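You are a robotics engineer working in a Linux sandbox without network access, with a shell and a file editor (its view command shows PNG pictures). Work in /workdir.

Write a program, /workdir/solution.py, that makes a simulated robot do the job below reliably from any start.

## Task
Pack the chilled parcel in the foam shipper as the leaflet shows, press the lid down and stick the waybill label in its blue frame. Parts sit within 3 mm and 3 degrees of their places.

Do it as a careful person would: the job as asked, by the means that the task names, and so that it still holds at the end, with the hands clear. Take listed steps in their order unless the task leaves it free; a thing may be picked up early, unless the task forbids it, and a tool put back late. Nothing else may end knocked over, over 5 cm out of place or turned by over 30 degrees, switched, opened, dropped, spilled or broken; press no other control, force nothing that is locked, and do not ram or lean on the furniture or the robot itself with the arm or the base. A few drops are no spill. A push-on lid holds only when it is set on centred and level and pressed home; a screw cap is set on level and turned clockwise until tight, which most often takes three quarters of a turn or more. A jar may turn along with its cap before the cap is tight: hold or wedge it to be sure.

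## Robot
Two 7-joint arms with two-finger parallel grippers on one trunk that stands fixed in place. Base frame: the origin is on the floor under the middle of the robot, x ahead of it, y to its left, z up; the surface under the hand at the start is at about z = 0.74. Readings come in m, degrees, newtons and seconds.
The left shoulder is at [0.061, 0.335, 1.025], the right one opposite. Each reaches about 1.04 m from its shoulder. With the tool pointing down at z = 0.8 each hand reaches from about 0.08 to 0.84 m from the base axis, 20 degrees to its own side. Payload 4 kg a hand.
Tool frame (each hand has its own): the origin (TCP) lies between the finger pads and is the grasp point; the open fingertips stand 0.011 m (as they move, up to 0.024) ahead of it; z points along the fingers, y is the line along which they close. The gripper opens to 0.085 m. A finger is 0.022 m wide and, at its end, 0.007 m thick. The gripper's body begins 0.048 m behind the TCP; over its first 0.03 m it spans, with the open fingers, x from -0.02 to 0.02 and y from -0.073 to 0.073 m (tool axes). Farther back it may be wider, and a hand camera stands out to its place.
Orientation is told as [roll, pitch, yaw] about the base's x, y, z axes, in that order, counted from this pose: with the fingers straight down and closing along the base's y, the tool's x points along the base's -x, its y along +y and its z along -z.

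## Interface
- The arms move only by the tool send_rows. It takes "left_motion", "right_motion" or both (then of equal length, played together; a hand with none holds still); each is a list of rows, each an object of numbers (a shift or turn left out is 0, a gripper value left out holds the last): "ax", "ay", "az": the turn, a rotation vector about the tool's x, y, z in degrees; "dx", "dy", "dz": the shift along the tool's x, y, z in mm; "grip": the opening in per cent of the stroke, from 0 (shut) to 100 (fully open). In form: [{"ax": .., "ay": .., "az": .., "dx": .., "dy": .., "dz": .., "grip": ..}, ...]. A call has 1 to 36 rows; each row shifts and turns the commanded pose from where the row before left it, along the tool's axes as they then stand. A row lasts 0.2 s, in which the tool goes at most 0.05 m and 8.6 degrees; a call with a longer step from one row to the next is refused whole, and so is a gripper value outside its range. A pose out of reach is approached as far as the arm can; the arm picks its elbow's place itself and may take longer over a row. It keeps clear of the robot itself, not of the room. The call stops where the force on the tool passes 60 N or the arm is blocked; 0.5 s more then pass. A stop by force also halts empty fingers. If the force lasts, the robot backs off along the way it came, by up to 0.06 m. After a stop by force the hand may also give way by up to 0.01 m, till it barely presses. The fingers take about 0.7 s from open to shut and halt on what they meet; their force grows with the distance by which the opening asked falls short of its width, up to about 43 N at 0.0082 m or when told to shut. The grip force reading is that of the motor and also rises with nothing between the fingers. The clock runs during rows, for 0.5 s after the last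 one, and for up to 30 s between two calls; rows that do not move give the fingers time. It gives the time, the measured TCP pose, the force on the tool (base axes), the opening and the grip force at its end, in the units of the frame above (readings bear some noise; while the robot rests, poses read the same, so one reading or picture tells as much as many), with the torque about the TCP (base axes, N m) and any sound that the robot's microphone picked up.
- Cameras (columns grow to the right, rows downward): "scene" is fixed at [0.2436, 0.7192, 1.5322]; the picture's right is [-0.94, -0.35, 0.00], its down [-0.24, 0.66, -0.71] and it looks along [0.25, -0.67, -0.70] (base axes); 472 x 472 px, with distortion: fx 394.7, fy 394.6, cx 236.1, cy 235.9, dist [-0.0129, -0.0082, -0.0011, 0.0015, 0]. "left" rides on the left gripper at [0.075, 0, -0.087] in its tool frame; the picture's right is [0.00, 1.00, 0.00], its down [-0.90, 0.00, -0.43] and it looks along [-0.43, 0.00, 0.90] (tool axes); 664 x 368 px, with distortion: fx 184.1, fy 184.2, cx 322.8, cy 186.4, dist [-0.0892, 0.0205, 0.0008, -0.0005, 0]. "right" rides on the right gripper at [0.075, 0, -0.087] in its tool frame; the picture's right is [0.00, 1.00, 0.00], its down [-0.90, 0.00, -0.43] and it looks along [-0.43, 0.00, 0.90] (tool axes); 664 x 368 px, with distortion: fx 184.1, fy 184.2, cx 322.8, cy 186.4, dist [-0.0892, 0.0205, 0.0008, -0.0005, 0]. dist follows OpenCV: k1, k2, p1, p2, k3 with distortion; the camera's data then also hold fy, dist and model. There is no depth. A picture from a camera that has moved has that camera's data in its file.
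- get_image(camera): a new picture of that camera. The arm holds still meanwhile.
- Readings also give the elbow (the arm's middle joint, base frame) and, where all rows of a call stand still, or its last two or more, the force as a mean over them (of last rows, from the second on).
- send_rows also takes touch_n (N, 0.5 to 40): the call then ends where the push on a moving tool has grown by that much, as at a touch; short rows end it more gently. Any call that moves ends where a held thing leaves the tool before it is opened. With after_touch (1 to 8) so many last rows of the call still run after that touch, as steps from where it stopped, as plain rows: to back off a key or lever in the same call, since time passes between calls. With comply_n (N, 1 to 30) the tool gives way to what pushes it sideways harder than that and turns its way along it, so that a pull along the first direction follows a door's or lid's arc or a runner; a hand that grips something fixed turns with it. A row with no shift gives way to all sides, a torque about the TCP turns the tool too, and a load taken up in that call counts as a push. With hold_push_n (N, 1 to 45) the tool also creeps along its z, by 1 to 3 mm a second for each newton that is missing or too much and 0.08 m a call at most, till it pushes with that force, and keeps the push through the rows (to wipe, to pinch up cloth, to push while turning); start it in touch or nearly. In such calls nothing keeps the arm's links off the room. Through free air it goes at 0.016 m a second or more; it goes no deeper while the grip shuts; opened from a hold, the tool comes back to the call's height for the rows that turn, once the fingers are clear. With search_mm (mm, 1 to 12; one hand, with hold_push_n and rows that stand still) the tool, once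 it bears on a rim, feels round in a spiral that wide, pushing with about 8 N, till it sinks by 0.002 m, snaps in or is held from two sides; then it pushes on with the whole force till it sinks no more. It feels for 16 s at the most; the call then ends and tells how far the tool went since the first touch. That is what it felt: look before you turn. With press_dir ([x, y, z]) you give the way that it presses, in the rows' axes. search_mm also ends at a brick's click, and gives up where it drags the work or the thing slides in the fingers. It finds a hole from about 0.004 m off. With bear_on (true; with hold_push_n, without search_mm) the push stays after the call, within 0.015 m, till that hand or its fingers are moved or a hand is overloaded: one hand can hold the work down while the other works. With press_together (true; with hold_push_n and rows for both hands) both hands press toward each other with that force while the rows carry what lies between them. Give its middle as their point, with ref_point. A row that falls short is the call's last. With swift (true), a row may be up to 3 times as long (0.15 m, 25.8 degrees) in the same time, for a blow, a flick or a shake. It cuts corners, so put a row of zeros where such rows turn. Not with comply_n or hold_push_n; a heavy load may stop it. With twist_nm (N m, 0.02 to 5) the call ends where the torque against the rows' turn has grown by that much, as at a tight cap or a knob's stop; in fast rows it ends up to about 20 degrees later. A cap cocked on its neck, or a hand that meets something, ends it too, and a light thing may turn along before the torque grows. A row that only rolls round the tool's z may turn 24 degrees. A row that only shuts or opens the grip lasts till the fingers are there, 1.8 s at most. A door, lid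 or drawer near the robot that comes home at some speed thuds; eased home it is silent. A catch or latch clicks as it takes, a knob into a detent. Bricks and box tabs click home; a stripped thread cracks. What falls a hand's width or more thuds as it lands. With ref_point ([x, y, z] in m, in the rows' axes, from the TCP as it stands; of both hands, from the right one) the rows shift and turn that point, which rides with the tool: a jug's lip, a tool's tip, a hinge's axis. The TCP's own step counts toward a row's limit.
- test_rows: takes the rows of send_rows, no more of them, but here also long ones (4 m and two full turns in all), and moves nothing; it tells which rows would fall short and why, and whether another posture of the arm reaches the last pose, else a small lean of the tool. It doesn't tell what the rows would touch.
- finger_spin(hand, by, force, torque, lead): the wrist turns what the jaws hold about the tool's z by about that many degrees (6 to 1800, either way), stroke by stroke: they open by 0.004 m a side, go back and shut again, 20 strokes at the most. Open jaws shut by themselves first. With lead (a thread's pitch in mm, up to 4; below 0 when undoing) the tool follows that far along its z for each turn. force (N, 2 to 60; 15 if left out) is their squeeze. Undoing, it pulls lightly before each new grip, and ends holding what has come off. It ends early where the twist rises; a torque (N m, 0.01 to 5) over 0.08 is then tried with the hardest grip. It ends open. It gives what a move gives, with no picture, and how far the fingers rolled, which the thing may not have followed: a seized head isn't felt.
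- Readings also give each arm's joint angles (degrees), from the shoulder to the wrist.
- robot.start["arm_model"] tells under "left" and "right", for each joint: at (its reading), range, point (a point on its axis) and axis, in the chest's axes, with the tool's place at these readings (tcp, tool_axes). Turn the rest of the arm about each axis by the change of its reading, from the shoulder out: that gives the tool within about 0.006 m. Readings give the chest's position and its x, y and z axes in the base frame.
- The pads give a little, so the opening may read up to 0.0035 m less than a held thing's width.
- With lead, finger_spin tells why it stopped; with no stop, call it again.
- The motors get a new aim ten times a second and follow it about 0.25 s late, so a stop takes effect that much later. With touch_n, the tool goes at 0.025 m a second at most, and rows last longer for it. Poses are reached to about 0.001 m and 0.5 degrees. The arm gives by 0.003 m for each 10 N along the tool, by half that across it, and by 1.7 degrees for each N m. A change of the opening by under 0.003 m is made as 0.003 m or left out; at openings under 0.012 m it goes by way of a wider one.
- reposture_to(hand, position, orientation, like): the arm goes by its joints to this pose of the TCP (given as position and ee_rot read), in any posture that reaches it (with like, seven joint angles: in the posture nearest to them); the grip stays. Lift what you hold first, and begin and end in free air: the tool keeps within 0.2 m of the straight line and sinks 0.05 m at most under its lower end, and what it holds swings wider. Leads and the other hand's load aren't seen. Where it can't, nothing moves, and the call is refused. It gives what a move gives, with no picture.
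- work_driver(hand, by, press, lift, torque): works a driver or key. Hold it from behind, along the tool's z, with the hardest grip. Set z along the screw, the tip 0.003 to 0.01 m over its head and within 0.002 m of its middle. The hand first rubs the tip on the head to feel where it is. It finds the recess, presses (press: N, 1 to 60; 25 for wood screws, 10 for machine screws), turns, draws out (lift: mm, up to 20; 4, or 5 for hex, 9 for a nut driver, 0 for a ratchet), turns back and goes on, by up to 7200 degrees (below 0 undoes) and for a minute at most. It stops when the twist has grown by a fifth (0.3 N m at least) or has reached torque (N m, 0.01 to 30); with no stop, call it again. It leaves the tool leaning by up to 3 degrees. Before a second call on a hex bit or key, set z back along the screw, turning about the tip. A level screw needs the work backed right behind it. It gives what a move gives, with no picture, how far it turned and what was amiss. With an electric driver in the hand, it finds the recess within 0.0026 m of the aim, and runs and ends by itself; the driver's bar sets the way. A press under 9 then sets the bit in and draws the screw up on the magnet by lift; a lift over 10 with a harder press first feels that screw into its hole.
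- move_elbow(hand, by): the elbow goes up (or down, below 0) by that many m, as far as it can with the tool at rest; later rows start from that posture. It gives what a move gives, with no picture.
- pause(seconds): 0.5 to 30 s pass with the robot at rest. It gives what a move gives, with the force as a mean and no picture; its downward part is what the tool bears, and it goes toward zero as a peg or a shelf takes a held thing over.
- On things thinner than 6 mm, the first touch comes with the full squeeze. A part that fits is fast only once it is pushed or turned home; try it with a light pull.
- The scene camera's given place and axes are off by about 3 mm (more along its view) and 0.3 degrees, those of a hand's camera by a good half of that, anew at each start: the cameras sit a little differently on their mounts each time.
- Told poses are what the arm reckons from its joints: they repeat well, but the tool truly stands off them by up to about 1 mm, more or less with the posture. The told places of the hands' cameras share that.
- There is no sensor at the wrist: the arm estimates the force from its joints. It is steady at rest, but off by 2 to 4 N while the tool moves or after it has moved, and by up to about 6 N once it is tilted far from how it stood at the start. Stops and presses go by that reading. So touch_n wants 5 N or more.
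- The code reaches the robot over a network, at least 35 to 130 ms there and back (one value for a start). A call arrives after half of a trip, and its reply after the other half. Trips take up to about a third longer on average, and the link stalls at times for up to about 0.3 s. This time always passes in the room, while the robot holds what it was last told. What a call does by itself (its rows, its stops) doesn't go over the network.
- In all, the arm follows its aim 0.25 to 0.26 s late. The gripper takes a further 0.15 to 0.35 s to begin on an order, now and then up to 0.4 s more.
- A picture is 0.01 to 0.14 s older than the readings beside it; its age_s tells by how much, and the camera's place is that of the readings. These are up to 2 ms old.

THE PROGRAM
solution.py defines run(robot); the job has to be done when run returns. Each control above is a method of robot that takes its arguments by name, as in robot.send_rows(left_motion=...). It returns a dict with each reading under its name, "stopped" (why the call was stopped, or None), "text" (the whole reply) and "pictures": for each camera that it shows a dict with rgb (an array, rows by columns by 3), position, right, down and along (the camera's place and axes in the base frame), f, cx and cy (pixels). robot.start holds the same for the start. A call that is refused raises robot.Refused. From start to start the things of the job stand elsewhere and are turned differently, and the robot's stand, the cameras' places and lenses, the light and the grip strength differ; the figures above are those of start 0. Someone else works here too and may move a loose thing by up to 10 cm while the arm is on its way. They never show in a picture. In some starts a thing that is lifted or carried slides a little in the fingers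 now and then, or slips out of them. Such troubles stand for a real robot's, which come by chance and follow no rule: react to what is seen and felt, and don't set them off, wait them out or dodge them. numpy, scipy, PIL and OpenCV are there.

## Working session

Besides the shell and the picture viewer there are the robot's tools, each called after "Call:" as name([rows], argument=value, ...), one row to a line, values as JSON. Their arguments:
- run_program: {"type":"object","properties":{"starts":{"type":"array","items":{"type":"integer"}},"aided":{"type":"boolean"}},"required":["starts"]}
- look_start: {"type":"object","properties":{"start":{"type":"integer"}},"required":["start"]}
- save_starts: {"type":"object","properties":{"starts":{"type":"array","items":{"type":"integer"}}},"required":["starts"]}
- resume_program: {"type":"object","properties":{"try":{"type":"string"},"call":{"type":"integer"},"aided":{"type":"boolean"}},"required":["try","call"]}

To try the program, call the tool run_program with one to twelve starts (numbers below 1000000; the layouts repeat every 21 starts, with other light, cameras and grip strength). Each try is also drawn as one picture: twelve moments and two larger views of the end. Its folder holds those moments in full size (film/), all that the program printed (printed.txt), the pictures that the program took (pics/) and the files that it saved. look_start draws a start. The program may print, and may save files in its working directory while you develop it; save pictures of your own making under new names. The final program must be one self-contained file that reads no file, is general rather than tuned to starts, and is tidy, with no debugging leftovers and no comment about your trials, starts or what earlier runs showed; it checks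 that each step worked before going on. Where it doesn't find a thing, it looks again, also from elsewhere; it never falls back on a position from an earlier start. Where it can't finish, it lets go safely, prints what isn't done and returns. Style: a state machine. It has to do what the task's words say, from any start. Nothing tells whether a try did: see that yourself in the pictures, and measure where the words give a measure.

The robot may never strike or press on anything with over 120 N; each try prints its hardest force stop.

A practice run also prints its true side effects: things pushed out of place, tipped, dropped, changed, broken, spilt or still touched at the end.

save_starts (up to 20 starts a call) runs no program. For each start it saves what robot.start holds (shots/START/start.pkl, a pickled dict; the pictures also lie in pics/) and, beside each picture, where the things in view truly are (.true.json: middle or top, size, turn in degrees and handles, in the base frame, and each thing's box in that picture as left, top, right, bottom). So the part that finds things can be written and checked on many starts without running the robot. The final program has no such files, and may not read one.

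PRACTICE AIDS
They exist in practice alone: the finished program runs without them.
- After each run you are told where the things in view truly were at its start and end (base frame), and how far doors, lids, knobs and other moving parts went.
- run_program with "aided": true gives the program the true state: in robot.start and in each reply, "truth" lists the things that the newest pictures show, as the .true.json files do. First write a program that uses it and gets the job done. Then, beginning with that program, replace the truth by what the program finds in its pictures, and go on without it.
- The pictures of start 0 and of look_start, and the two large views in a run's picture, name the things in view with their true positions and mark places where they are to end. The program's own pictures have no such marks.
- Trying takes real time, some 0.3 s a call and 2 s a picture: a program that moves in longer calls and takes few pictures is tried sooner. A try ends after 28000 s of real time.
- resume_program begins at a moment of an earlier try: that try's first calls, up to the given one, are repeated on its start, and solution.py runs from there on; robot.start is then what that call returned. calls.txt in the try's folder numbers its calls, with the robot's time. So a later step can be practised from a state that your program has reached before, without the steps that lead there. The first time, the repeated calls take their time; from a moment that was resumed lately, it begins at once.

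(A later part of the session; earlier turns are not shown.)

Call:
run_program(starts=[54,55,56,57,58,59,60,61,63,64,65,66], aided=true)

```text
start 54: the program ran to its end; ended at 619 s after 389 calls; force stops 0; side effects: none; picture: runs/069_start54/film.png
truly, at the start (base frame, m): foam shipper middle [0.504, 0.023, 0.771], turned -13.0 degrees; long divider middle [0.763, 0.03, 0.767], turned -90.0 degrees; short divider middle [0.725, 0.03, 0.767], turned -90.0 degrees; short divider middle [0.687, 0.03, 0.767], turned -90.0 degrees; chilli sauce bottle middle [0.487, -0.173, 0.779], turned 53.0 degrees; honey bottle middle [0.639, -0.15, 0.779], turned -58.0 degrees; chilli sauce bottle middle [0.615, -0.244, 0.779], turned -16.0 degrees; chilli sauce bottle middle [0.56, -0.375, 0.779], turned -68.0 degrees; honey bottle middle [0.361, -0.192, 0.779], turned -28.0 degrees; chilli sauce bottle middle [0.53, -0.288, 0.779], turned 61.0 degrees; ice brick middle [0.444, 0.28, 0.774], turned -101.0 degrees; ice brick middle [0.617, 0.421, 0.774], turned 168.0 degrees; ice brick middle [0.318, 0.375, 0.774], turned 149.0 degrees; ice brick middle [0.472, 0.212, 0.774], turned 53.0 degrees; foam lid middle [0.791, 0.478, 0.777], turned 81.0 degrees; waybill label middle [0.785, -0.251, 0.815], turned -105.0 degrees
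truly, at the end (base frame, m): foam shipper middle [0.508, 0.025, 0.771], turned -13.0 degrees; foam lid middle [0.508, 0.025, 0.831], turned -13.0 degrees; waybill label middle [0.509, 0.026, 0.85], turned -103.0 degrees; platen roller middle [0.495, -0.52, 0.755], turned -90.0 degrees; print head middle [0.555, -0.5, 0.765], turned -90.0 degrees; roll cover middle [0.66, -0.495, 0.785], turned -90.0 degrees; post cap middle [0.355, 0.639, 0.747], turned -90.0 degrees; code plate middle [0.475, 0.67, 0.763], turned -90.0 degrees; shelf divider middle [0.59, 0.642, 0.768], turned -90.0 degrees; shelf divider middle [0.59, 0.682, 0.768], turned -90.0 degrees; shelf divider middle [0.59, 0.722, 0.768], turned -90.0 degrees; printer body middle [0.605, -0.723, 0.775], turned -90.0 degrees; shelf divider middle [0.59, 0.762, 0.768], turned -90.0 degrees
The parcel is packed, shut and labelled.

start 55: the program ran to its end; ended at 489 s after 343 calls; force stops 0; side effects: none; picture: runs/069_start55/film.png
truly, at the start (base frame, m): foam shipper middle [0.579, -0.067, 0.771], turned 85.0 degrees; long divider middle [0.763, -0.07, 0.767], turned -90.0 degrees; short divider middle [0.725, -0.07, 0.767], turned -90.0 degrees; short divider middle [0.687, -0.07, 0.767], turned -90.0 degrees; chilli sauce bottle middle [0.427, -0.178, 0.779], turned 118.0 degrees; honey bottle middle [0.295, -0.296, 0.779], turned 106.0 degrees; chilli sauce bottle middle [0.524, -0.349, 0.779], turned 13.0 degrees; chilli sauce bottle middle [0.603, -0.365, 0.779], turned 15.0 degrees; honey bottle middle [0.375, -0.505, 0.779], turned -151.0 degrees; chilli sauce bottle middle [0.619, -0.274, 0.779], turned -178.0 degrees; ice brick middle [0.759, 0.308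, 0.774], turned -58.0 degrees; ice brick middle [0.87, 0.249, 0.774], turned 100.0 degrees; ice brick middle [0.683, 0.326, 0.774], turned -80.0 degrees; ice brick middle [0.596, 0.335, 0.774], turned -22.0 degrees; foam lid middle [0.573, 0.197, 0.777], turned 1.0 degrees; waybill label middle [0.723, -0.392, 0.815], turned -91.0 degrees
truly, at the end (base frame, m): foam shipper middle [0.579, -0.067, 0.771], turned 85.0 degrees; long divider middle [0.578, -0.067, 0.777], turned -95.0 degrees; short divider middle [0.581, -0.036, 0.777], turned 175.0 degrees; short divider middle [0.576, -0.097, 0.777], turned 176.0 degrees; chilli sauce bottle middle [0.603, -0.13, 0.794], turned 142.0 degrees; honey bottle middle [0.61, -0.07, 0.794], turned 71.0 degrees; chilli sauce bottle middle [0.614, -0.01, 0.794], turned 68.0 degrees; chilli sauce bottle middle [0.553, -0.004, 0.794], turned 11.0 degrees; honey bottle middle [0.548, -0.064, 0.794], turned -157.0 degrees; chilli sauce bottle middle [0.544, -0.124, 0.794], turned 178.0 degrees; ice brick middle [0.619, 0.038, 0.789], turned -95.0 degrees; ice brick middle [0.87, 0.249, 0.774], turned 100.0 degrees; ice brick middle [0.54, -0.171, 0.789], turned -95.0 degrees; ice brick middle [0.601, -0.177, 0.789], turned -95.0 degrees; foam lid middle [0.573, 0.197, 0.777], turned 1.0 degrees; waybill label middle [0.723, -0.392, 0.815], turned -91.0 degrees
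Not done: a ice brick isn't in its place; a lid isn't in its place; a waybill label isn't in its place; the lid isn't pressed down; the waybill label

start 56: the program ran to its end; ended at 591 s after 388 calls; force stops 0; side effects: none; picture: runs/069_start56/film.png
truly, at the start (base frame, m): foam shipper middle [0.505, -0.103, 0.771], turned -91.0 degrees; long divider middle [0.813, -0.12, 0.767], turned -90.0 degrees; short divider middle [0.775, -0.12, 0.767], turned -90.0 degrees; short divider middle [0.737, -0.12, 0.767], turned -90.0 degrees; chilli sauce bottle middle [0.398, -0.418, 0.779], turned -79.0 degrees; honey bottle middle [0.625, -0.316, 0.779], turned -178.0 degrees; chilli sauce bottle middle [0.674, -0.22, 0.779], turned 89.0 degrees; chilli sauce bottle middle [0.831, -0.525, 0.779], turned -141.0 degrees; honey bottle middle [0.654, -0.414, 0.779], turned -18.0 degrees; chilli sauce bottle middle [0.416, -0.31, 0.779], turned 7.0 degrees; ice brick middle [0.526, 0.354, 0.774], turned -40.0 degrees; ice brick middle [0.742, 0.287, 0.774], turned -109.0 degrees; ice brick middle [0.491, 0.219, 0.774], turned -132.0 degrees; ice brick middle [0.614, 0.292, 0.774], turned 164.0 degrees; foam lid middle [0.688, 0.155, 0.777], turned 1.0 degrees; waybill label middle [0.768, -0.39, 0.815], turned -90.0 degrees
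truly, at the end (base frame, m): foam shipper middle [0.509, -0.104, 0.771], turned -91.0 degrees; foam lid middle [0.51, -0.103, 0.831], turned -91.0 degrees; waybill label middle [0.51, -0.104, 0.85], turned -1.0 degrees; post cap middle [0.405, 0.489, 0.747], turned -90.0 degrees; code plate middle [0.525, 0.52, 0.763], turned -90.0 degrees; post cap middle [0.405, 0.545, 0.747], turned -90.0 degrees; post cap middle [0.405, 0.601, 0.747], turned -90.0 degrees; code plate middle [0.525, 0.624, 0.763], turned -90.0 degrees; shelf divider middle [0.64, 0.492, 0.768], turned -90.0 degrees; shelf divider middle [0.64, 0.532, 0.768], turned -90.0 degrees; shelf divider middle [0.64, 0.572, 0.768], turned -90.0 degrees; platen roller middle [0.545, -0.67, 0.755], turned -90.0 degrees; print head middle [0.605, -0.65, 0.765], turned -90.0 degrees; shelf divider middle [0.64, 0.612, 0.768], turned -90.0 degrees; shelf divider middle [0.64, 0.652, 0.768], turned -90.0 degrees; roll cover middle [0.71, -0.645, 0.785], turned -90.0 degrees
The parcel is packed, shut and labelled.

start 57: the program ran to its end; ended at 621 s after 406 calls; force stops 0; side effects: none; picture: runs/069_start57/film.png
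truly, at the start (base frame, m): foam shipper middle [0.585, 0.022, 0.771], turned -88.0 degrees; long divider middle [0.763, 0.03, 0.767], turned -90.0 degrees; short divider middle [0.725, 0.03, 0.767], turned -90.0 degrees; short divider middle [0.687, 0.03, 0.767], turned -90.0 degrees; chilli sauce bottle middle [0.49, -0.202, 0.779], turned 11.0 degrees; honey bottle middle [0.604, -0.249, 0.779], turned 67.0 degrees; chilli sauce bottle middle [0.721, -0.134, 0.779], turned 110.0 degrees; chilli sauce bottle middle [0.659, -0.364, 0.779], turned -160.0 degrees; honey bottle middle [0.39, -0.375, 0.779], turned -58.0 degrees; chilli sauce bottle middle [0.411, -0.047, 0.779], turned -165.0 degrees; ice brick middle [0.364, 0.378, 0.774], turned 128.0 degrees; ice brick middle [0.685, 0.423, 0.774], turned 123.0 degrees; ice brick middle [0.341, 0.248, 0.774], turned 114.0 degrees; ice brick middle [0.605, 0.408, 0.774], turned 10.0 degrees; foam lid middle [0.617, 0.276, 0.777], turned -2.0 degrees; waybill label middle [0.778, -0.258, 0.815], turned -98.0 degrees
truly, at the end (base frame, m): foam shipper middle [0.589, 0.023, 0.771], turned -89.0 degrees; foam lid middle [0.589, 0.023, 0.831], turned -89.0 degrees; waybill label middle [0.588, 0.023, 0.85], turned 1.0 degrees; platen roller middle [0.495, -0.52, 0.755], turned -90.0 degrees; print head middle [0.555, -0.5, 0.765], turned -90.0 degrees; roll cover middle [0.66, -0.495, 0.785], turned -90.0 degrees; post cap middle [0.355, 0.639, 0.747], turned -90.0 degrees; printer body middle [0.605, -0.723, 0.775], turned -90.0 degrees
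The parcel is packed, shut and labelled.

start 58: the program ran to its end; ended at 1131 s after 870 calls; force stops 0; side effects: none; picture: runs/069_start58/film.png
truly, at the start (base frame, m): foam shipper middle [0.578, -0.131, 0.771], turned -91.0 degrees; long divider middle [0.763, -0.12, 0.767], turned -90.0 degrees; short divider middle [0.725, -0.12, 0.767], turned -90.0 degrees; short divider middle [0.687, -0.12, 0.767], turned -90.0 degrees; chilli sauce bottle middle [0.402, -0.106, 0.779], turned -34.0 degrees; honey bottle middle [0.396, -0.235, 0.779], turned 81.0 degrees; chilli sauce bottle middle [0.601, -0.393, 0.779], turned 74.0 degrees; chilli sauce bottle middle [0.493, -0.413, 0.779], turned 28.0 degrees; honey bottle middle [0.401, -0.422, 0.779], turned 109.0 degrees; chilli sauce bottle middle [0.445, -0.327, 0.779], turned -91.0 degrees; ice brick middle [0.531, 0.281, 0.774], turned 69.0 degrees; ice brick middle [0.727, 0.296, 0.774], turned -129.0 degrees; ice brick middle [0.445, 0.291, 0.774], turned -108.0 degrees; ice brick middle [0.418, 0.036, 0.774], turned 68.0 degrees; foam lid middle [0.621, 0.142, 0.777], turned 7.0 degrees; waybill label middle [0.729, -0.404, 0.815], turned -93.0 degrees
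truly, at the end (base frame, m): foam shipper middle [0.581, -0.131, 0.771], turned -91.0 degrees; long divider middle [0.581, -0.132, 0.777], turned -91.0 degrees; short divider middle [0.581, -0.101, 0.777], turned 180.0 degrees; short divider middle [0.581, -0.162, 0.777], turned 179.0 degrees; chilli sauce bottle middle [0.612, -0.192, 0.794], turned -7.0 degrees; honey bottle middle [0.613, -0.132, 0.794], turned 48.0 degrees; chilli sauce bottle middle [0.613, -0.072, 0.794], turned 129.0 degrees; chilli sauce bottle middle [0.552, -0.071, 0.794], turned 26.0 degrees; honey bottle middle [0.551, -0.131, 0.794], turned 106.0 degrees; chilli sauce bottle middle [0.55, -0.19, 0.794], turned -93.0 degrees; ice brick middle [0.44, -0.23, 0.774], turned -100.0 degrees; ice brick middle [0.551, -0.022, 0.789], turned -91.0 degrees; ice brick middle [0.613, -0.024, 0.789], turned -91.0 degrees; ice brick middle [0.526, 0.046, 0.774], turned -62.0 degrees; foam lid middle [0.617, 0.159, 0.777], turned 2.0 degrees; waybill label middle [0.729, -0.404, 0.815], turned -93.0 degrees
Not done: a ice brick isn't in its place; a lid isn't in its place; a waybill label isn't in its place; the lid isn't pressed down; the waybill label

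start 59: the program ran to its end; ended at 617 s after 402 calls; force stops 0; side effects: none; picture: runs/069_start59/film.png
truly, at the start (base frame, m): foam shipper middle [0.56, 0.039, 0.771], turned -90.0 degrees; long divider middle [0.763, 0.03, 0.767], turned -90.0 degrees; short divider middle [0.725, 0.03, 0.767], turned -90.0 degrees; short divider middle [0.687, 0.03, 0.767], turned -90.0 degrees; chilli sauce bottle middle [0.821, -0.355, 0.779], turned -18.0 degrees; honey bottle middle [0.491, -0.213, 0.779], turned -82.0 degrees; chilli sauce bottle middle [0.41, -0.132, 0.779], turned -147.0 degrees; chilli sauce bottle middle [0.366, -0.328, 0.779], turned -45.0 degrees; honey bottle middle [0.584, -0.179, 0.779], turned 76.0 degrees; chilli sauce bottle middle [0.602, -0.364, 0.779], turned 113.0 degrees; ice brick middle [0.371, 0.121, 0.774], turned 21.0 degrees; ice brick middle [0.617, 0.398, 0.774], turned 116.0 degrees; ice brick middle [0.82, 0.329, 0.774], turned 35.0 degrees; ice brick middle [0.428, 0.414, 0.774], turned 18.0 degrees; foam lid middle [0.62, 0.278, 0.777], turned 0.0 degrees; waybill label middle [0.736, -0.245, 0.815], turned -88.0 degrees
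truly, at the end (base frame, m): foam shipper middle [0.564, 0.04, 0.771], turned -90.0 degrees; foam lid middle [0.565, 0.041, 0.831], turned -90.0 degrees; waybill label middle [0.564, 0.041, 0.85], turned 0.0 degrees; platen roller middle [0.495, -0.52, 0.755], turned -90.0 degrees; print head middle [0.555, -0.5, 0.765], turned -90.0 degrees; roll cover middle [0.66, -0.495, 0.785], turned -90.0 degrees; post cap middle [0.355, 0.639, 0.747], turned -90.0 degrees; printer body middle [0.605, -0.723, 0.775], turned -90.0 degrees
The parcel is packed, shut and labelled.

start 60: the program ran to its end; ended at 621 s after 401 calls; force stops 0; side effects: none; picture: runs/069_start60/film.png
truly, at the start (base frame, m): foam shipper middle [0.477, -0.037, 0.771], turned -171.0 degrees; long divider middle [0.763, -0.07, 0.767], turned -90.0 degrees; short divider middle [0.725, -0.07, 0.767], turned -90.0 degrees; short divider middle [0.687, -0.07, 0.767], turned -90.0 degrees; chilli sauce bottle middle [0.321, -0.244, 0.779], turned -73.0 degrees; honey bottle middle [0.62, -0.342, 0.779], turned 125.0 degrees; chilli sauce bottle middle [0.796, -0.45, 0.779], turned -147.0 degrees; chilli sauce bottle middle [0.366, -0.37, 0.779], turned 87.0 degrees; honey bottle middle [0.368, -0.467, 0.779], turned 117.0 degrees; chilli sauce bottle middle [0.488, -0.245, 0.779], turned -69.0 degrees; ice brick middle [0.737, 0.284, 0.774], turned 39.0 degrees; ice brick middle [0.616, 0.326, 0.774], turned -35.0 degrees; ice brick middle [0.408, 0.351, 0.774], turned -7.0 degrees; ice brick middle [0.678, 0.369, 0.774], turned -27.0 degrees; foam lid middle [0.53, 0.175, 0.777], turned -8.0 degrees; waybill label middle [0.758, -0.33, 0.815], turned -77.0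 degrees
truly, at the end (base frame, m): foam shipper middle [0.48, -0.036, 0.771], turned -171.0 degrees; foam lid middle [0.479, -0.035, 0.831], turned 9.0 degrees; waybill label middle [0.478, -0.035, 0.85], turned -80.0 degrees; post cap middle [0.355, 0.539, 0.747], turned -90.0 degrees; post cap middle [0.355, 0.595, 0.747], turned -90.0 degrees; shelf divider middle [0.59, 0.542, 0.768], turned -90.0 degrees; print head middle [0.555, -0.6, 0.765], turned -90.0 degrees; platen roller middle [0.495, -0.62, 0.755], turned -90.0 degrees; roll cover middle [0.66, -0.595, 0.785], turned -90.0 degrees
The parcel is packed, shut and labelled.

start 61: the program ran to its end; ended at 587 s after 445 calls; force stops 0; side effects: none; picture: runs/069_start61/film.png
truly, at the start (base frame, m): foam shipper middle [0.629, -0.02, 0.771], turned -89.0 degrees; long divider middle [0.813, -0.02, 0.767], turned -90.0 degrees; short divider middle [0.775, -0.02, 0.767], turned -90.0 degrees; short divider middle [0.737, -0.02, 0.767], turned -90.0 degrees; chilli sauce bottle middle [0.763, -0.212, 0.779], turned 133.0 degrees; honey bottle middle [0.611, -0.223, 0.779], turned -120.0 degrees; chilli sauce bottle middle [0.417, -0.145, 0.779], turned -76.0 degrees; chilli sauce bottle middle [0.476, -0.37, 0.779], turned -131.0 degrees; honey bottle middle [0.463, -0.289, 0.779], turned 86.0 degrees; chilli sauce bottle middle [0.45, 0.007, 0.779], turned 18.0 degrees; ice brick middle [0.519, 0.365, 0.774], turned 78.0 degrees; ice brick middle [0.357, 0.192, 0.774], turned 25.0 degrees; ice brick middle [0.682, 0.386, 0.774], turned 50.0 degrees; ice brick middle [0.765, 0.356, 0.774], turned -3.0 degrees; foam lid middle [0.667, 0.226, 0.777], turned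 3.0 degrees; waybill label middle [0.729, -0.34, 0.815], turned -109.0 degrees
truly, at the end (base frame, m): foam shipper middle [0.631, -0.019, 0.771], turned -89.0 degrees; foam lid middle [0.631, -0.02, 0.831], turned -89.0 degrees; waybill label middle [0.63, -0.021, 0.85], turned 1.0 degrees; post cap middle [0.405, 0.589, 0.747], turned -90.0 degrees; platen roller middle [0.545, -0.57, 0.755], turned -90.0 degrees; code plate middle [0.525, 0.62, 0.763], turned -90.0 degrees; print head middle [0.605, -0.55, 0.765], turned -90.0 degrees; post cap middle [0.405, 0.645, 0.747], turned -90.0 degrees; shelf divider middle [0.64, 0.592, 0.768], turned -90.0 degrees; post cap middle [0.405, 0.701, 0.747], turned -90.0 degrees; shelf divider middle [0.64, 0.632, 0.768], turned -90.0 degrees; roll cover middle [0.71, -0.545, 0.785], turned -90.0 degrees; code plate middle [0.525, 0.724, 0.763], turned -90.0 degrees; shelf divider middle [0.64, 0.672, 0.768], turned -90.0 degrees; label feeder middle [0.746, -0.346, 0.777], turned -109.0 degrees; shelf divider middle [0.64, 0.712, 0.768], turned -90.0 degrees
Not done: the waybill label isn't pressed down

start 63: the program ran to its end; ended at 610 s after 443 calls; force stops 0; side effects: none; picture: runs/069_start63/film.png
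truly, at the start (base frame, m): foam shipper middle [0.571, -0.093, 0.771], turned -91.0 degrees; long divider middle [0.763, -0.07, 0.767], turned -90.0 degrees; short divider middle [0.725, -0.07, 0.767], turned -90.0 degrees; short divider middle [0.687, -0.07, 0.767], turned -90.0 degrees; chilli sauce bottle middle [0.387, -0.196, 0.779], turned 24.0 degrees; honey bottle middle [0.439, -0.113, 0.779], turned 86.0 degrees; chilli sauce bottle middle [0.592, -0.333, 0.779], turned -156.0 degrees; chilli sauce bottle middle [0.525, -0.458, 0.779], turned -10.0 degrees; honey bottle middle [0.638, -0.455, 0.779], turned 58.0 degrees; chilli sauce bottle middle [0.37, -0.36, 0.779], turned 145.0 degrees; ice brick middle [0.799, 0.25, 0.774], turned 16.0 degrees; ice brick middle [0.568, 0.326, 0.774], turned -56.0 degrees; ice brick middle [0.423, 0.388, 0.774], turned -174.0 degrees; ice brick middle [0.88, 0.264, 0.774], turned 146.0 degrees; foam lid middle [0.575, 0.169, 0.777], turned -1.0 degrees; waybill label middle [0.731, -0.323, 0.815], turned -104.0 degrees
truly, at the end (base frame, m): foam shipper middle [0.57, -0.094, 0.771], turned -91.0 degrees; long divider middle [0.571, -0.095, 0.777], turned -91.0 degrees; short divider middle [0.571, -0.065, 0.777], turned 179.0 degrees; short divider middle [0.57, -0.125, 0.777], turned 179.0 degrees; chilli sauce bottle middle [0.601, -0.155, 0.794], turned 51.0 degrees; honey bottle middle [0.601, -0.095, 0.794], turned 48.0 degrees; chilli sauce bottle middle [0.539, -0.155, 0.794], turned -157.0 degrees; chilli sauce bottle middle [0.541, -0.034, 0.794], turned -10.0 degrees; honey bottle middle [0.54, -0.094, 0.794], turned 60.0 degrees; chilli sauce bottle middle [0.602, -0.034, 0.794], turned -154.0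 degrees; ice brick middle [0.599, -0.202, 0.789], turned 90.0 degrees; ice brick middle [0.538, -0.201, 0.789], turned -91.0 degrees; ice brick middle [0.324, 0.469, 0.749], turned 131.0 degrees; ice brick middle [0.602, 0.013, 0.789], turned 89.0 degrees; foam lid middle [0.575, 0.166, 0.777], turned -1.0 degrees; waybill label middle [0.731, -0.323, 0.815], turned -104.0 degrees
Not done: a ice brick isn't in its place; a lid isn't in its place; a waybill label isn't in its place; the lid isn't pressed down; the waybill label

start 64: the program ran to its end; ended at 618 s after 396 calls; force stops 0; side effects: none; picture: runs/069_start64/film.png
truly, at the start (base frame, m): foam shipper middle [0.441, -0.019, 0.771], turned 179.0 degrees; long divider middle [0.763, 0.03, 0.767], turned -90.0 degrees; short divider middle [0.725, 0.03, 0.767], turned -90.0 degrees; short divider middle [0.687, 0.03, 0.767], turned -90.0 degrees; chilli sauce bottle middle [0.439, -0.174, 0.779], turned -140.0 degrees; honey bottle middle [0.658, -0.117, 0.779], turned -2.0 degrees; chilli sauce bottle middle [0.584, -0.163, 0.779], turned -13.0 degrees; chilli sauce bottle middle [0.767, -0.371, 0.779], turned -164.0 degrees; honey bottle middle [0.44, -0.34, 0.779], turned -113.0 degrees; chilli sauce bottle middle [0.528, -0.249, 0.779], turned -150.0 degrees; ice brick middle [0.665, 0.395, 0.774], turned -122.0 degrees; ice brick middle [0.877, 0.392, 0.774], turned -53.0 degrees; ice brick middle [0.593, 0.279, 0.774], turned -31.0 degrees; ice brick middle [0.49, 0.157, 0.774], turned -156.0 degrees; foam lid middle [0.399, 0.346, 0.777], turned 25.0 degrees; waybill label middle [0.716, -0.232, 0.815], turned -94.0 degrees
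truly, at the end (base frame, m): foam shipper middle [0.444, -0.018, 0.771], turned 179.0 degrees; foam lid middle [0.445, -0.018, 0.831], turned -1.0 degrees; waybill label middle [0.444, -0.017, 0.85], turned -91.0 degrees; platen roller middle [0.495, -0.52, 0.755], turned -90.0 degrees; print head middle [0.555, -0.5, 0.765], turned -90.0 degrees; roll cover middle [0.66, -0.495, 0.785], turned -90.0 degrees; post cap middle [0.355, 0.639, 0.747], turned -90.0 degrees; shelf divider middle [0.59, 0.642, 0.768], turned -90.0 degrees; shelf divider middle [0.59, 0.682, 0.768], turned -90.0 degrees; shelf divider middle [0.59, 0.722, 0.768], turned -90.0 degrees; code plate middle [0.475, 0.774, 0.763], turned -90.0 degrees; printer body middle [0.605, -0.723, 0.775], turned -90.0 degrees; shelf divider middle [0.59, 0.762, 0.768], turned -90.0 degrees
The parcel is packed, shut and labelled.

start 65: the program ran to its end; ended at 595 s after 389 calls; force stops 0; side effects: none; picture: runs/069_start65/film.png
truly, at the start (base frame, m): foam shipper middle [0.561, 0.026, 0.771], turned -87.0 degrees; long divider middle [0.763, 0.03, 0.767], turned -90.0 degrees; short divider middle [0.725, 0.03, 0.767], turned -90.0 degrees; short divider middle [0.687, 0.03, 0.767], turned -90.0 degrees; chilli sauce bottle middle [0.422, 0.011, 0.779], turned -167.0 degrees; honey bottle middle [0.737, -0.107, 0.779], turned 84.0 degrees; chilli sauce bottle middle [0.339, -0.149, 0.779], turned -109.0 degrees; chilli sauce bottle middle [0.596, -0.299, 0.779], turned 48.0 degrees; honey bottle middle [0.382, -0.304, 0.779], turned 31.0 degrees; chilli sauce bottle middle [0.56, -0.178, 0.779], turned 51.0 degrees; ice brick middle [0.282, 0.392, 0.774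], turned 115.0 degrees; ice brick middle [0.372, 0.167, 0.774], turned -54.0 degrees; ice brick middle [0.62, 0.412, 0.774], turned -106.0 degrees; ice brick middle [0.832, 0.372, 0.774], turned 43.0 degrees; foam lid middle [0.639, 0.281, 0.777], turned 0.0 degrees; waybill label middle [0.739, -0.23, 0.815], turned -89.0 degrees
truly, at the end (base frame, m): foam shipper middle [0.564, 0.027, 0.771], turned -87.0 degrees; foam lid middle [0.565, 0.027, 0.831], turned -87.0 degrees; waybill label middle [0.564, 0.026, 0.85], turned 3.0 degrees; platen roller middle [0.495, -0.52, 0.755], turned -90.0 degrees; print head middle [0.555, -0.5, 0.765], turned -90.0 degrees; roll cover middle [0.66, -0.495, 0.785], turned -90.0 degrees; post cap middle [0.355, 0.639, 0.747], turned -90.0 degrees; code plate middle [0.475, 0.67, 0.763], turned -90.0 degrees; shelf divider middle [0.59, 0.642, 0.768], turned -90.0 degrees; shelf divider middle [0.59, 0.682, 0.768], turned -90.0 degrees; shelf divider middle [0.59, 0.722, 0.768], turned -90.0 degrees; printer body middle [0.605, -0.723, 0.775], turned -90.0 degrees
The parcel is packed, shut and labelled.

start 66: the program ran to its end; ended at 631 s after 404 calls; force stops 0; side effects: none; picture: runs/069_start66/film.png
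truly, at the start (base frame, m): foam shipper middle [0.484, 0.077, 0.771], turned 4.0 degrees; long divider middle [0.763, 0.03, 0.767], turned -90.0 degrees; short divider middle [0.725, 0.03, 0.767], turned -90.0 degrees; short divider middle [0.687, 0.03, 0.767], turned -90.0 degrees; chilli sauce bottle middle [0.618, -0.099, 0.779], turned -72.0 degrees; honey bottle middle [0.698, -0.354, 0.779], turned -131.0 degrees; chilli sauce bottle middle [0.566, -0.195, 0.779], turned -36.0 degrees; chilli sauce bottle middle [0.453, -0.356, 0.779], turned 162.0 degrees; honey bottle middle [0.716, -0.129, 0.779], turned 111.0 degrees; chilli sauce bottle middle [0.425, -0.178, 0.779], turned 45.0 degrees; ice brick middle [0.335, 0.349, 0.774], turned 142.0 degrees; ice brick middle [0.623, 0.437, 0.774], turned -33.0 degrees; ice brick middle [0.378, 0.236, 0.774], turned 120.0 degrees; ice brick middle [0.858, 0.391, 0.774], turned -126.0 degrees; foam lid middle [0.588, 0.269, 0.777], turned -2.0 degrees; waybill label middle [0.718, -0.24, 0.815], turned -90.0 degrees
truly, at the end (base frame, m): foam shipper middle [0.487, 0.077, 0.771], turned 4.0 degrees; foam lid middle [0.487, 0.077, 0.831], turned 4.0 degrees; waybill label middle [0.487, 0.078, 0.85], turned -87.0 degrees; platen roller middle [0.494, -0.52, 0.755], turned -90.0 degrees; print head middle [0.555, -0.5, 0.765], turned -90.0 degrees; roll cover middle [0.66, -0.495, 0.785], turned -90.0 degrees; post cap middle [0.355, 0.639, 0.747], turned -90.0 degrees; code plate middle [0.475, 0.67, 0.763], turned -90.0 degrees; post cap middle [0.355, 0.695, 0.747], turned -90.0 degrees; post cap middle [0.355, 0.751, 0.747], turned -90.0 degrees; printer body middle [0.605, -0.723, 0.775], turned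 -90.0 degrees
The parcel is packed, shut and labelled.
```

```bash
cd /workdir; ls; ls src dev; wc -l src/*; cd dev; python3 ev2.py 069
```

```text
__pycache__
cam.py
dev
ev.py
kin0.py
last.sh
lay.py
lg.sh
mk.sh
mont.py
pics
runs
rv.py
shots
solution.py
src
src_v1
src_v2
src_v3
start0
v
dev:
crop.py
d_arm.py
d_log.py
d_model.py
e1.py
e2.py
e3.py
e4.py
e5.py
ed.py
ev2.py
ev3.py
ev4.py
ev5.py
fd.py
lidscale.py
meas1.py
mkfd.sh
off.py
pull.py
r1.py
show.py
stat1.py
t1.py
t10.py
t11.py
t12.py
t13.py
t14.py
t15.py
t16.py
t17.py
t18.py
t19.py
t2.py
t20.py
t21.py
t22.py
t23.py
t24.py
t25.py
t26.py
t27.py
t28.py
t29.py
t3.py
t30.py
t31.py
t32.py
t33.py
t34.py
t4.py
t5.py
t6.py
t7.py
t8.py
t9.py
x1.py
x10.py
x11.py
x12.py
x13.py
x14.py
x15.py
x16.py
x17.py
x18.py
x19.py
x2.py
x20.py
x21.py
x22.py
x23.py
x24.py
x25.py
x26.py
x27.py
x3.py
x30.py
x31.py
x4.py
x5.py
x6.py
x7.py
x8.py
x9.py
xlib.py
xlib2.py

src:
p00_head.py
p05_const.py
p10_geom.py
p20_kin.py
p25_hand.py
p30_view.py
p35_fit.py
p40_kinds.py
p45_room.py
p50_arm.py
p60_plan.py
p65_label.py
p68_find.py
p69_fallen.py
p70_job.py
    15 src/p00_head.py
    13 src/p05_const.py
    92 src/p10_geom.py
    79 src/p20_kin.py
    45 src/p25_hand.py
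   119 src/p30_view.py
   197 src/p35_fit.py
   140 src/p40_kinds.py
    90 src/p45_room.py
   236 src/p50_arm.py
   226 src/p60_plan.py
   137 src/p65_label.py
    91 src/p68_find.py
   234 src/p69_fallen.py
   545 src/p70_job.py
  2259 total
069_start54 t ['618.5'] parts 13 worst 2.1 [2.1, 0.4, 0.0] chill ang 1.0 lid ([0.0, 0.0, -0.0], 0) label ([0.7, 1.2], 0.0) pull None repos 0
069_start55 t ['488.8'] parts 12 worst 1.5 [-0.2, -1.5, 0.0] ice b ang 1.0000000000000142 lid ([262.5, 29.0, -54.0], 0) label ([139.7, -591.5], -2.0) pull None repos 0
069_start56 t ['590.9'] parts 13 worst 1.4 [-1.0, -0.9, 0.0] ice b ang 1.4210854715202004e-14 lid ([-1.0, 1.0, -0.0], 0) label ([1.0, 0.0], 0.0) pull None repos 0
069_start57 t ['621.1'] parts 13 worst 1.8 [1.7, -0.8, 0.0] chill ang 1.0000000000000284 lid ([0.0, 0.0, -0.0], 0) label ([-0.0, -1.0], 0.0) pull None repos 0
      ! the short divider doesn't go in
069_start58 t ['1130.7'] parts 13 worst 2.1 [-1.0, -1.9, 0.0] ice b ang 1.0 lid ([-290.6, 30.9, -54.0], 0) label ([92.3, -566.6], -5.0) pull None repos 0
      ! the right arm was stopped on its way
      ! the left arm was stopped on its way
      ! the ice brick isn't in its place
      ! the shipper isn't in sight
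      ! the shipper isn't in sight
      ! the shipper isn't in sight
      ! the shipper isn't in sight
      ! the shipper isn't in sight
      ! the shipper isn't in sight
      ! the shipper isn't in sight
      ! the ice brick doesn't go in
      ! the shipper isn't in sight
      ! the shipper isn't in sight
      ! the shipper isn't in sight
      ! the shipper isn't in sight
      ! the shipper isn't in sight
      ! the shipper isn't in sight
      ! the shipper isn't in sight
      ! the shipper isn't in sight
      ! the shipper isn't in sight
      ! the shipper isn't in sight
069_start59 t ['616.8'] parts 13 worst 2.1 [-0.5, 2.0, 0.0] ice b ang 1.0 lid ([-1.0, 1.0, -0.0], 0) label ([-0.0, -1.0], 0.0) pull None repos 0
069_start60 t ['621.4'] parts 13 worst 1.8 [-0.4, -1.8, 0.0] ice b ang 1.0000000000000142 lid ([0.8, -1.1, -0.0], 0) label ([-1.0, 0.2], 1.0) pull None repos 0
069_start61 t ['586.5'] parts 13 worst 2.1 [2.0, -0.6, 0.0] short ang 1.0000000000000284 lid ([1.0, -0.0, -0.0], 0) label ([1.0, -1.0], 0.0) pull None repos 0
      ! the short divider doesn't go in
      ! the lid can't be reached
      ! the lid can't be reached
      ! the lid can't be reached
      ! the lid can't be reached
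      ! the lid can't be reached
      ! the lid can't be reached
      ! the lid can't be reached
      ! the lid can't be reached
      ! the lid can't be reached
      ! the lid can't be reached
      ! the lid can't be reached
      ! the lid can't be reached
      ! the lid can't be reached
      ! the lid can't be reached
      ! the lid can't be reached
      ! the lid can't be reached
      ! the lid can't be reached
      ! the lid can't be reached
      ! the lid can't be reached
      ! the lid can't be reached
069_start63 t ['610.5'] parts 12 worst 1.9 [0.2, 1.9, 0.0] chill ang 1.0 lid ([-260.0, 0.5, -54.0], 0) label ([164.5, -486.2], -13.0) pull None repos 0
      ! the short divider doesn't go in
      ! the left arm was stopped on its way
      ! the ice brick isn't where it was
069_start64 t ['617.5'] parts 13 worst 2.3 [-2.3, -0.3, 0.0] chill ang 1.0 lid ([-1.0, -0.0, -0.0], 0) label ([-1.0, 1.0], 0.0) pull None repos 0
069_start65 t ['595.0'] parts 13 worst 1.6 [-1.2, 1.1, 0.0] chill ang 0.9999999999999858 lid ([0.1, 1.0, -0.0], 0) label ([0.9, -1.1], 0.0) pull None repos 0
069_start66 t ['631.3'] parts 13 worst 2.4 [2.0, 1.2, 0.0] chill ang 1.4210854715202004e-14 lid ([0.0, 0.0, -0.0], 0) label ([0.1, 1.0], -1.0) pull None repos 0
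```

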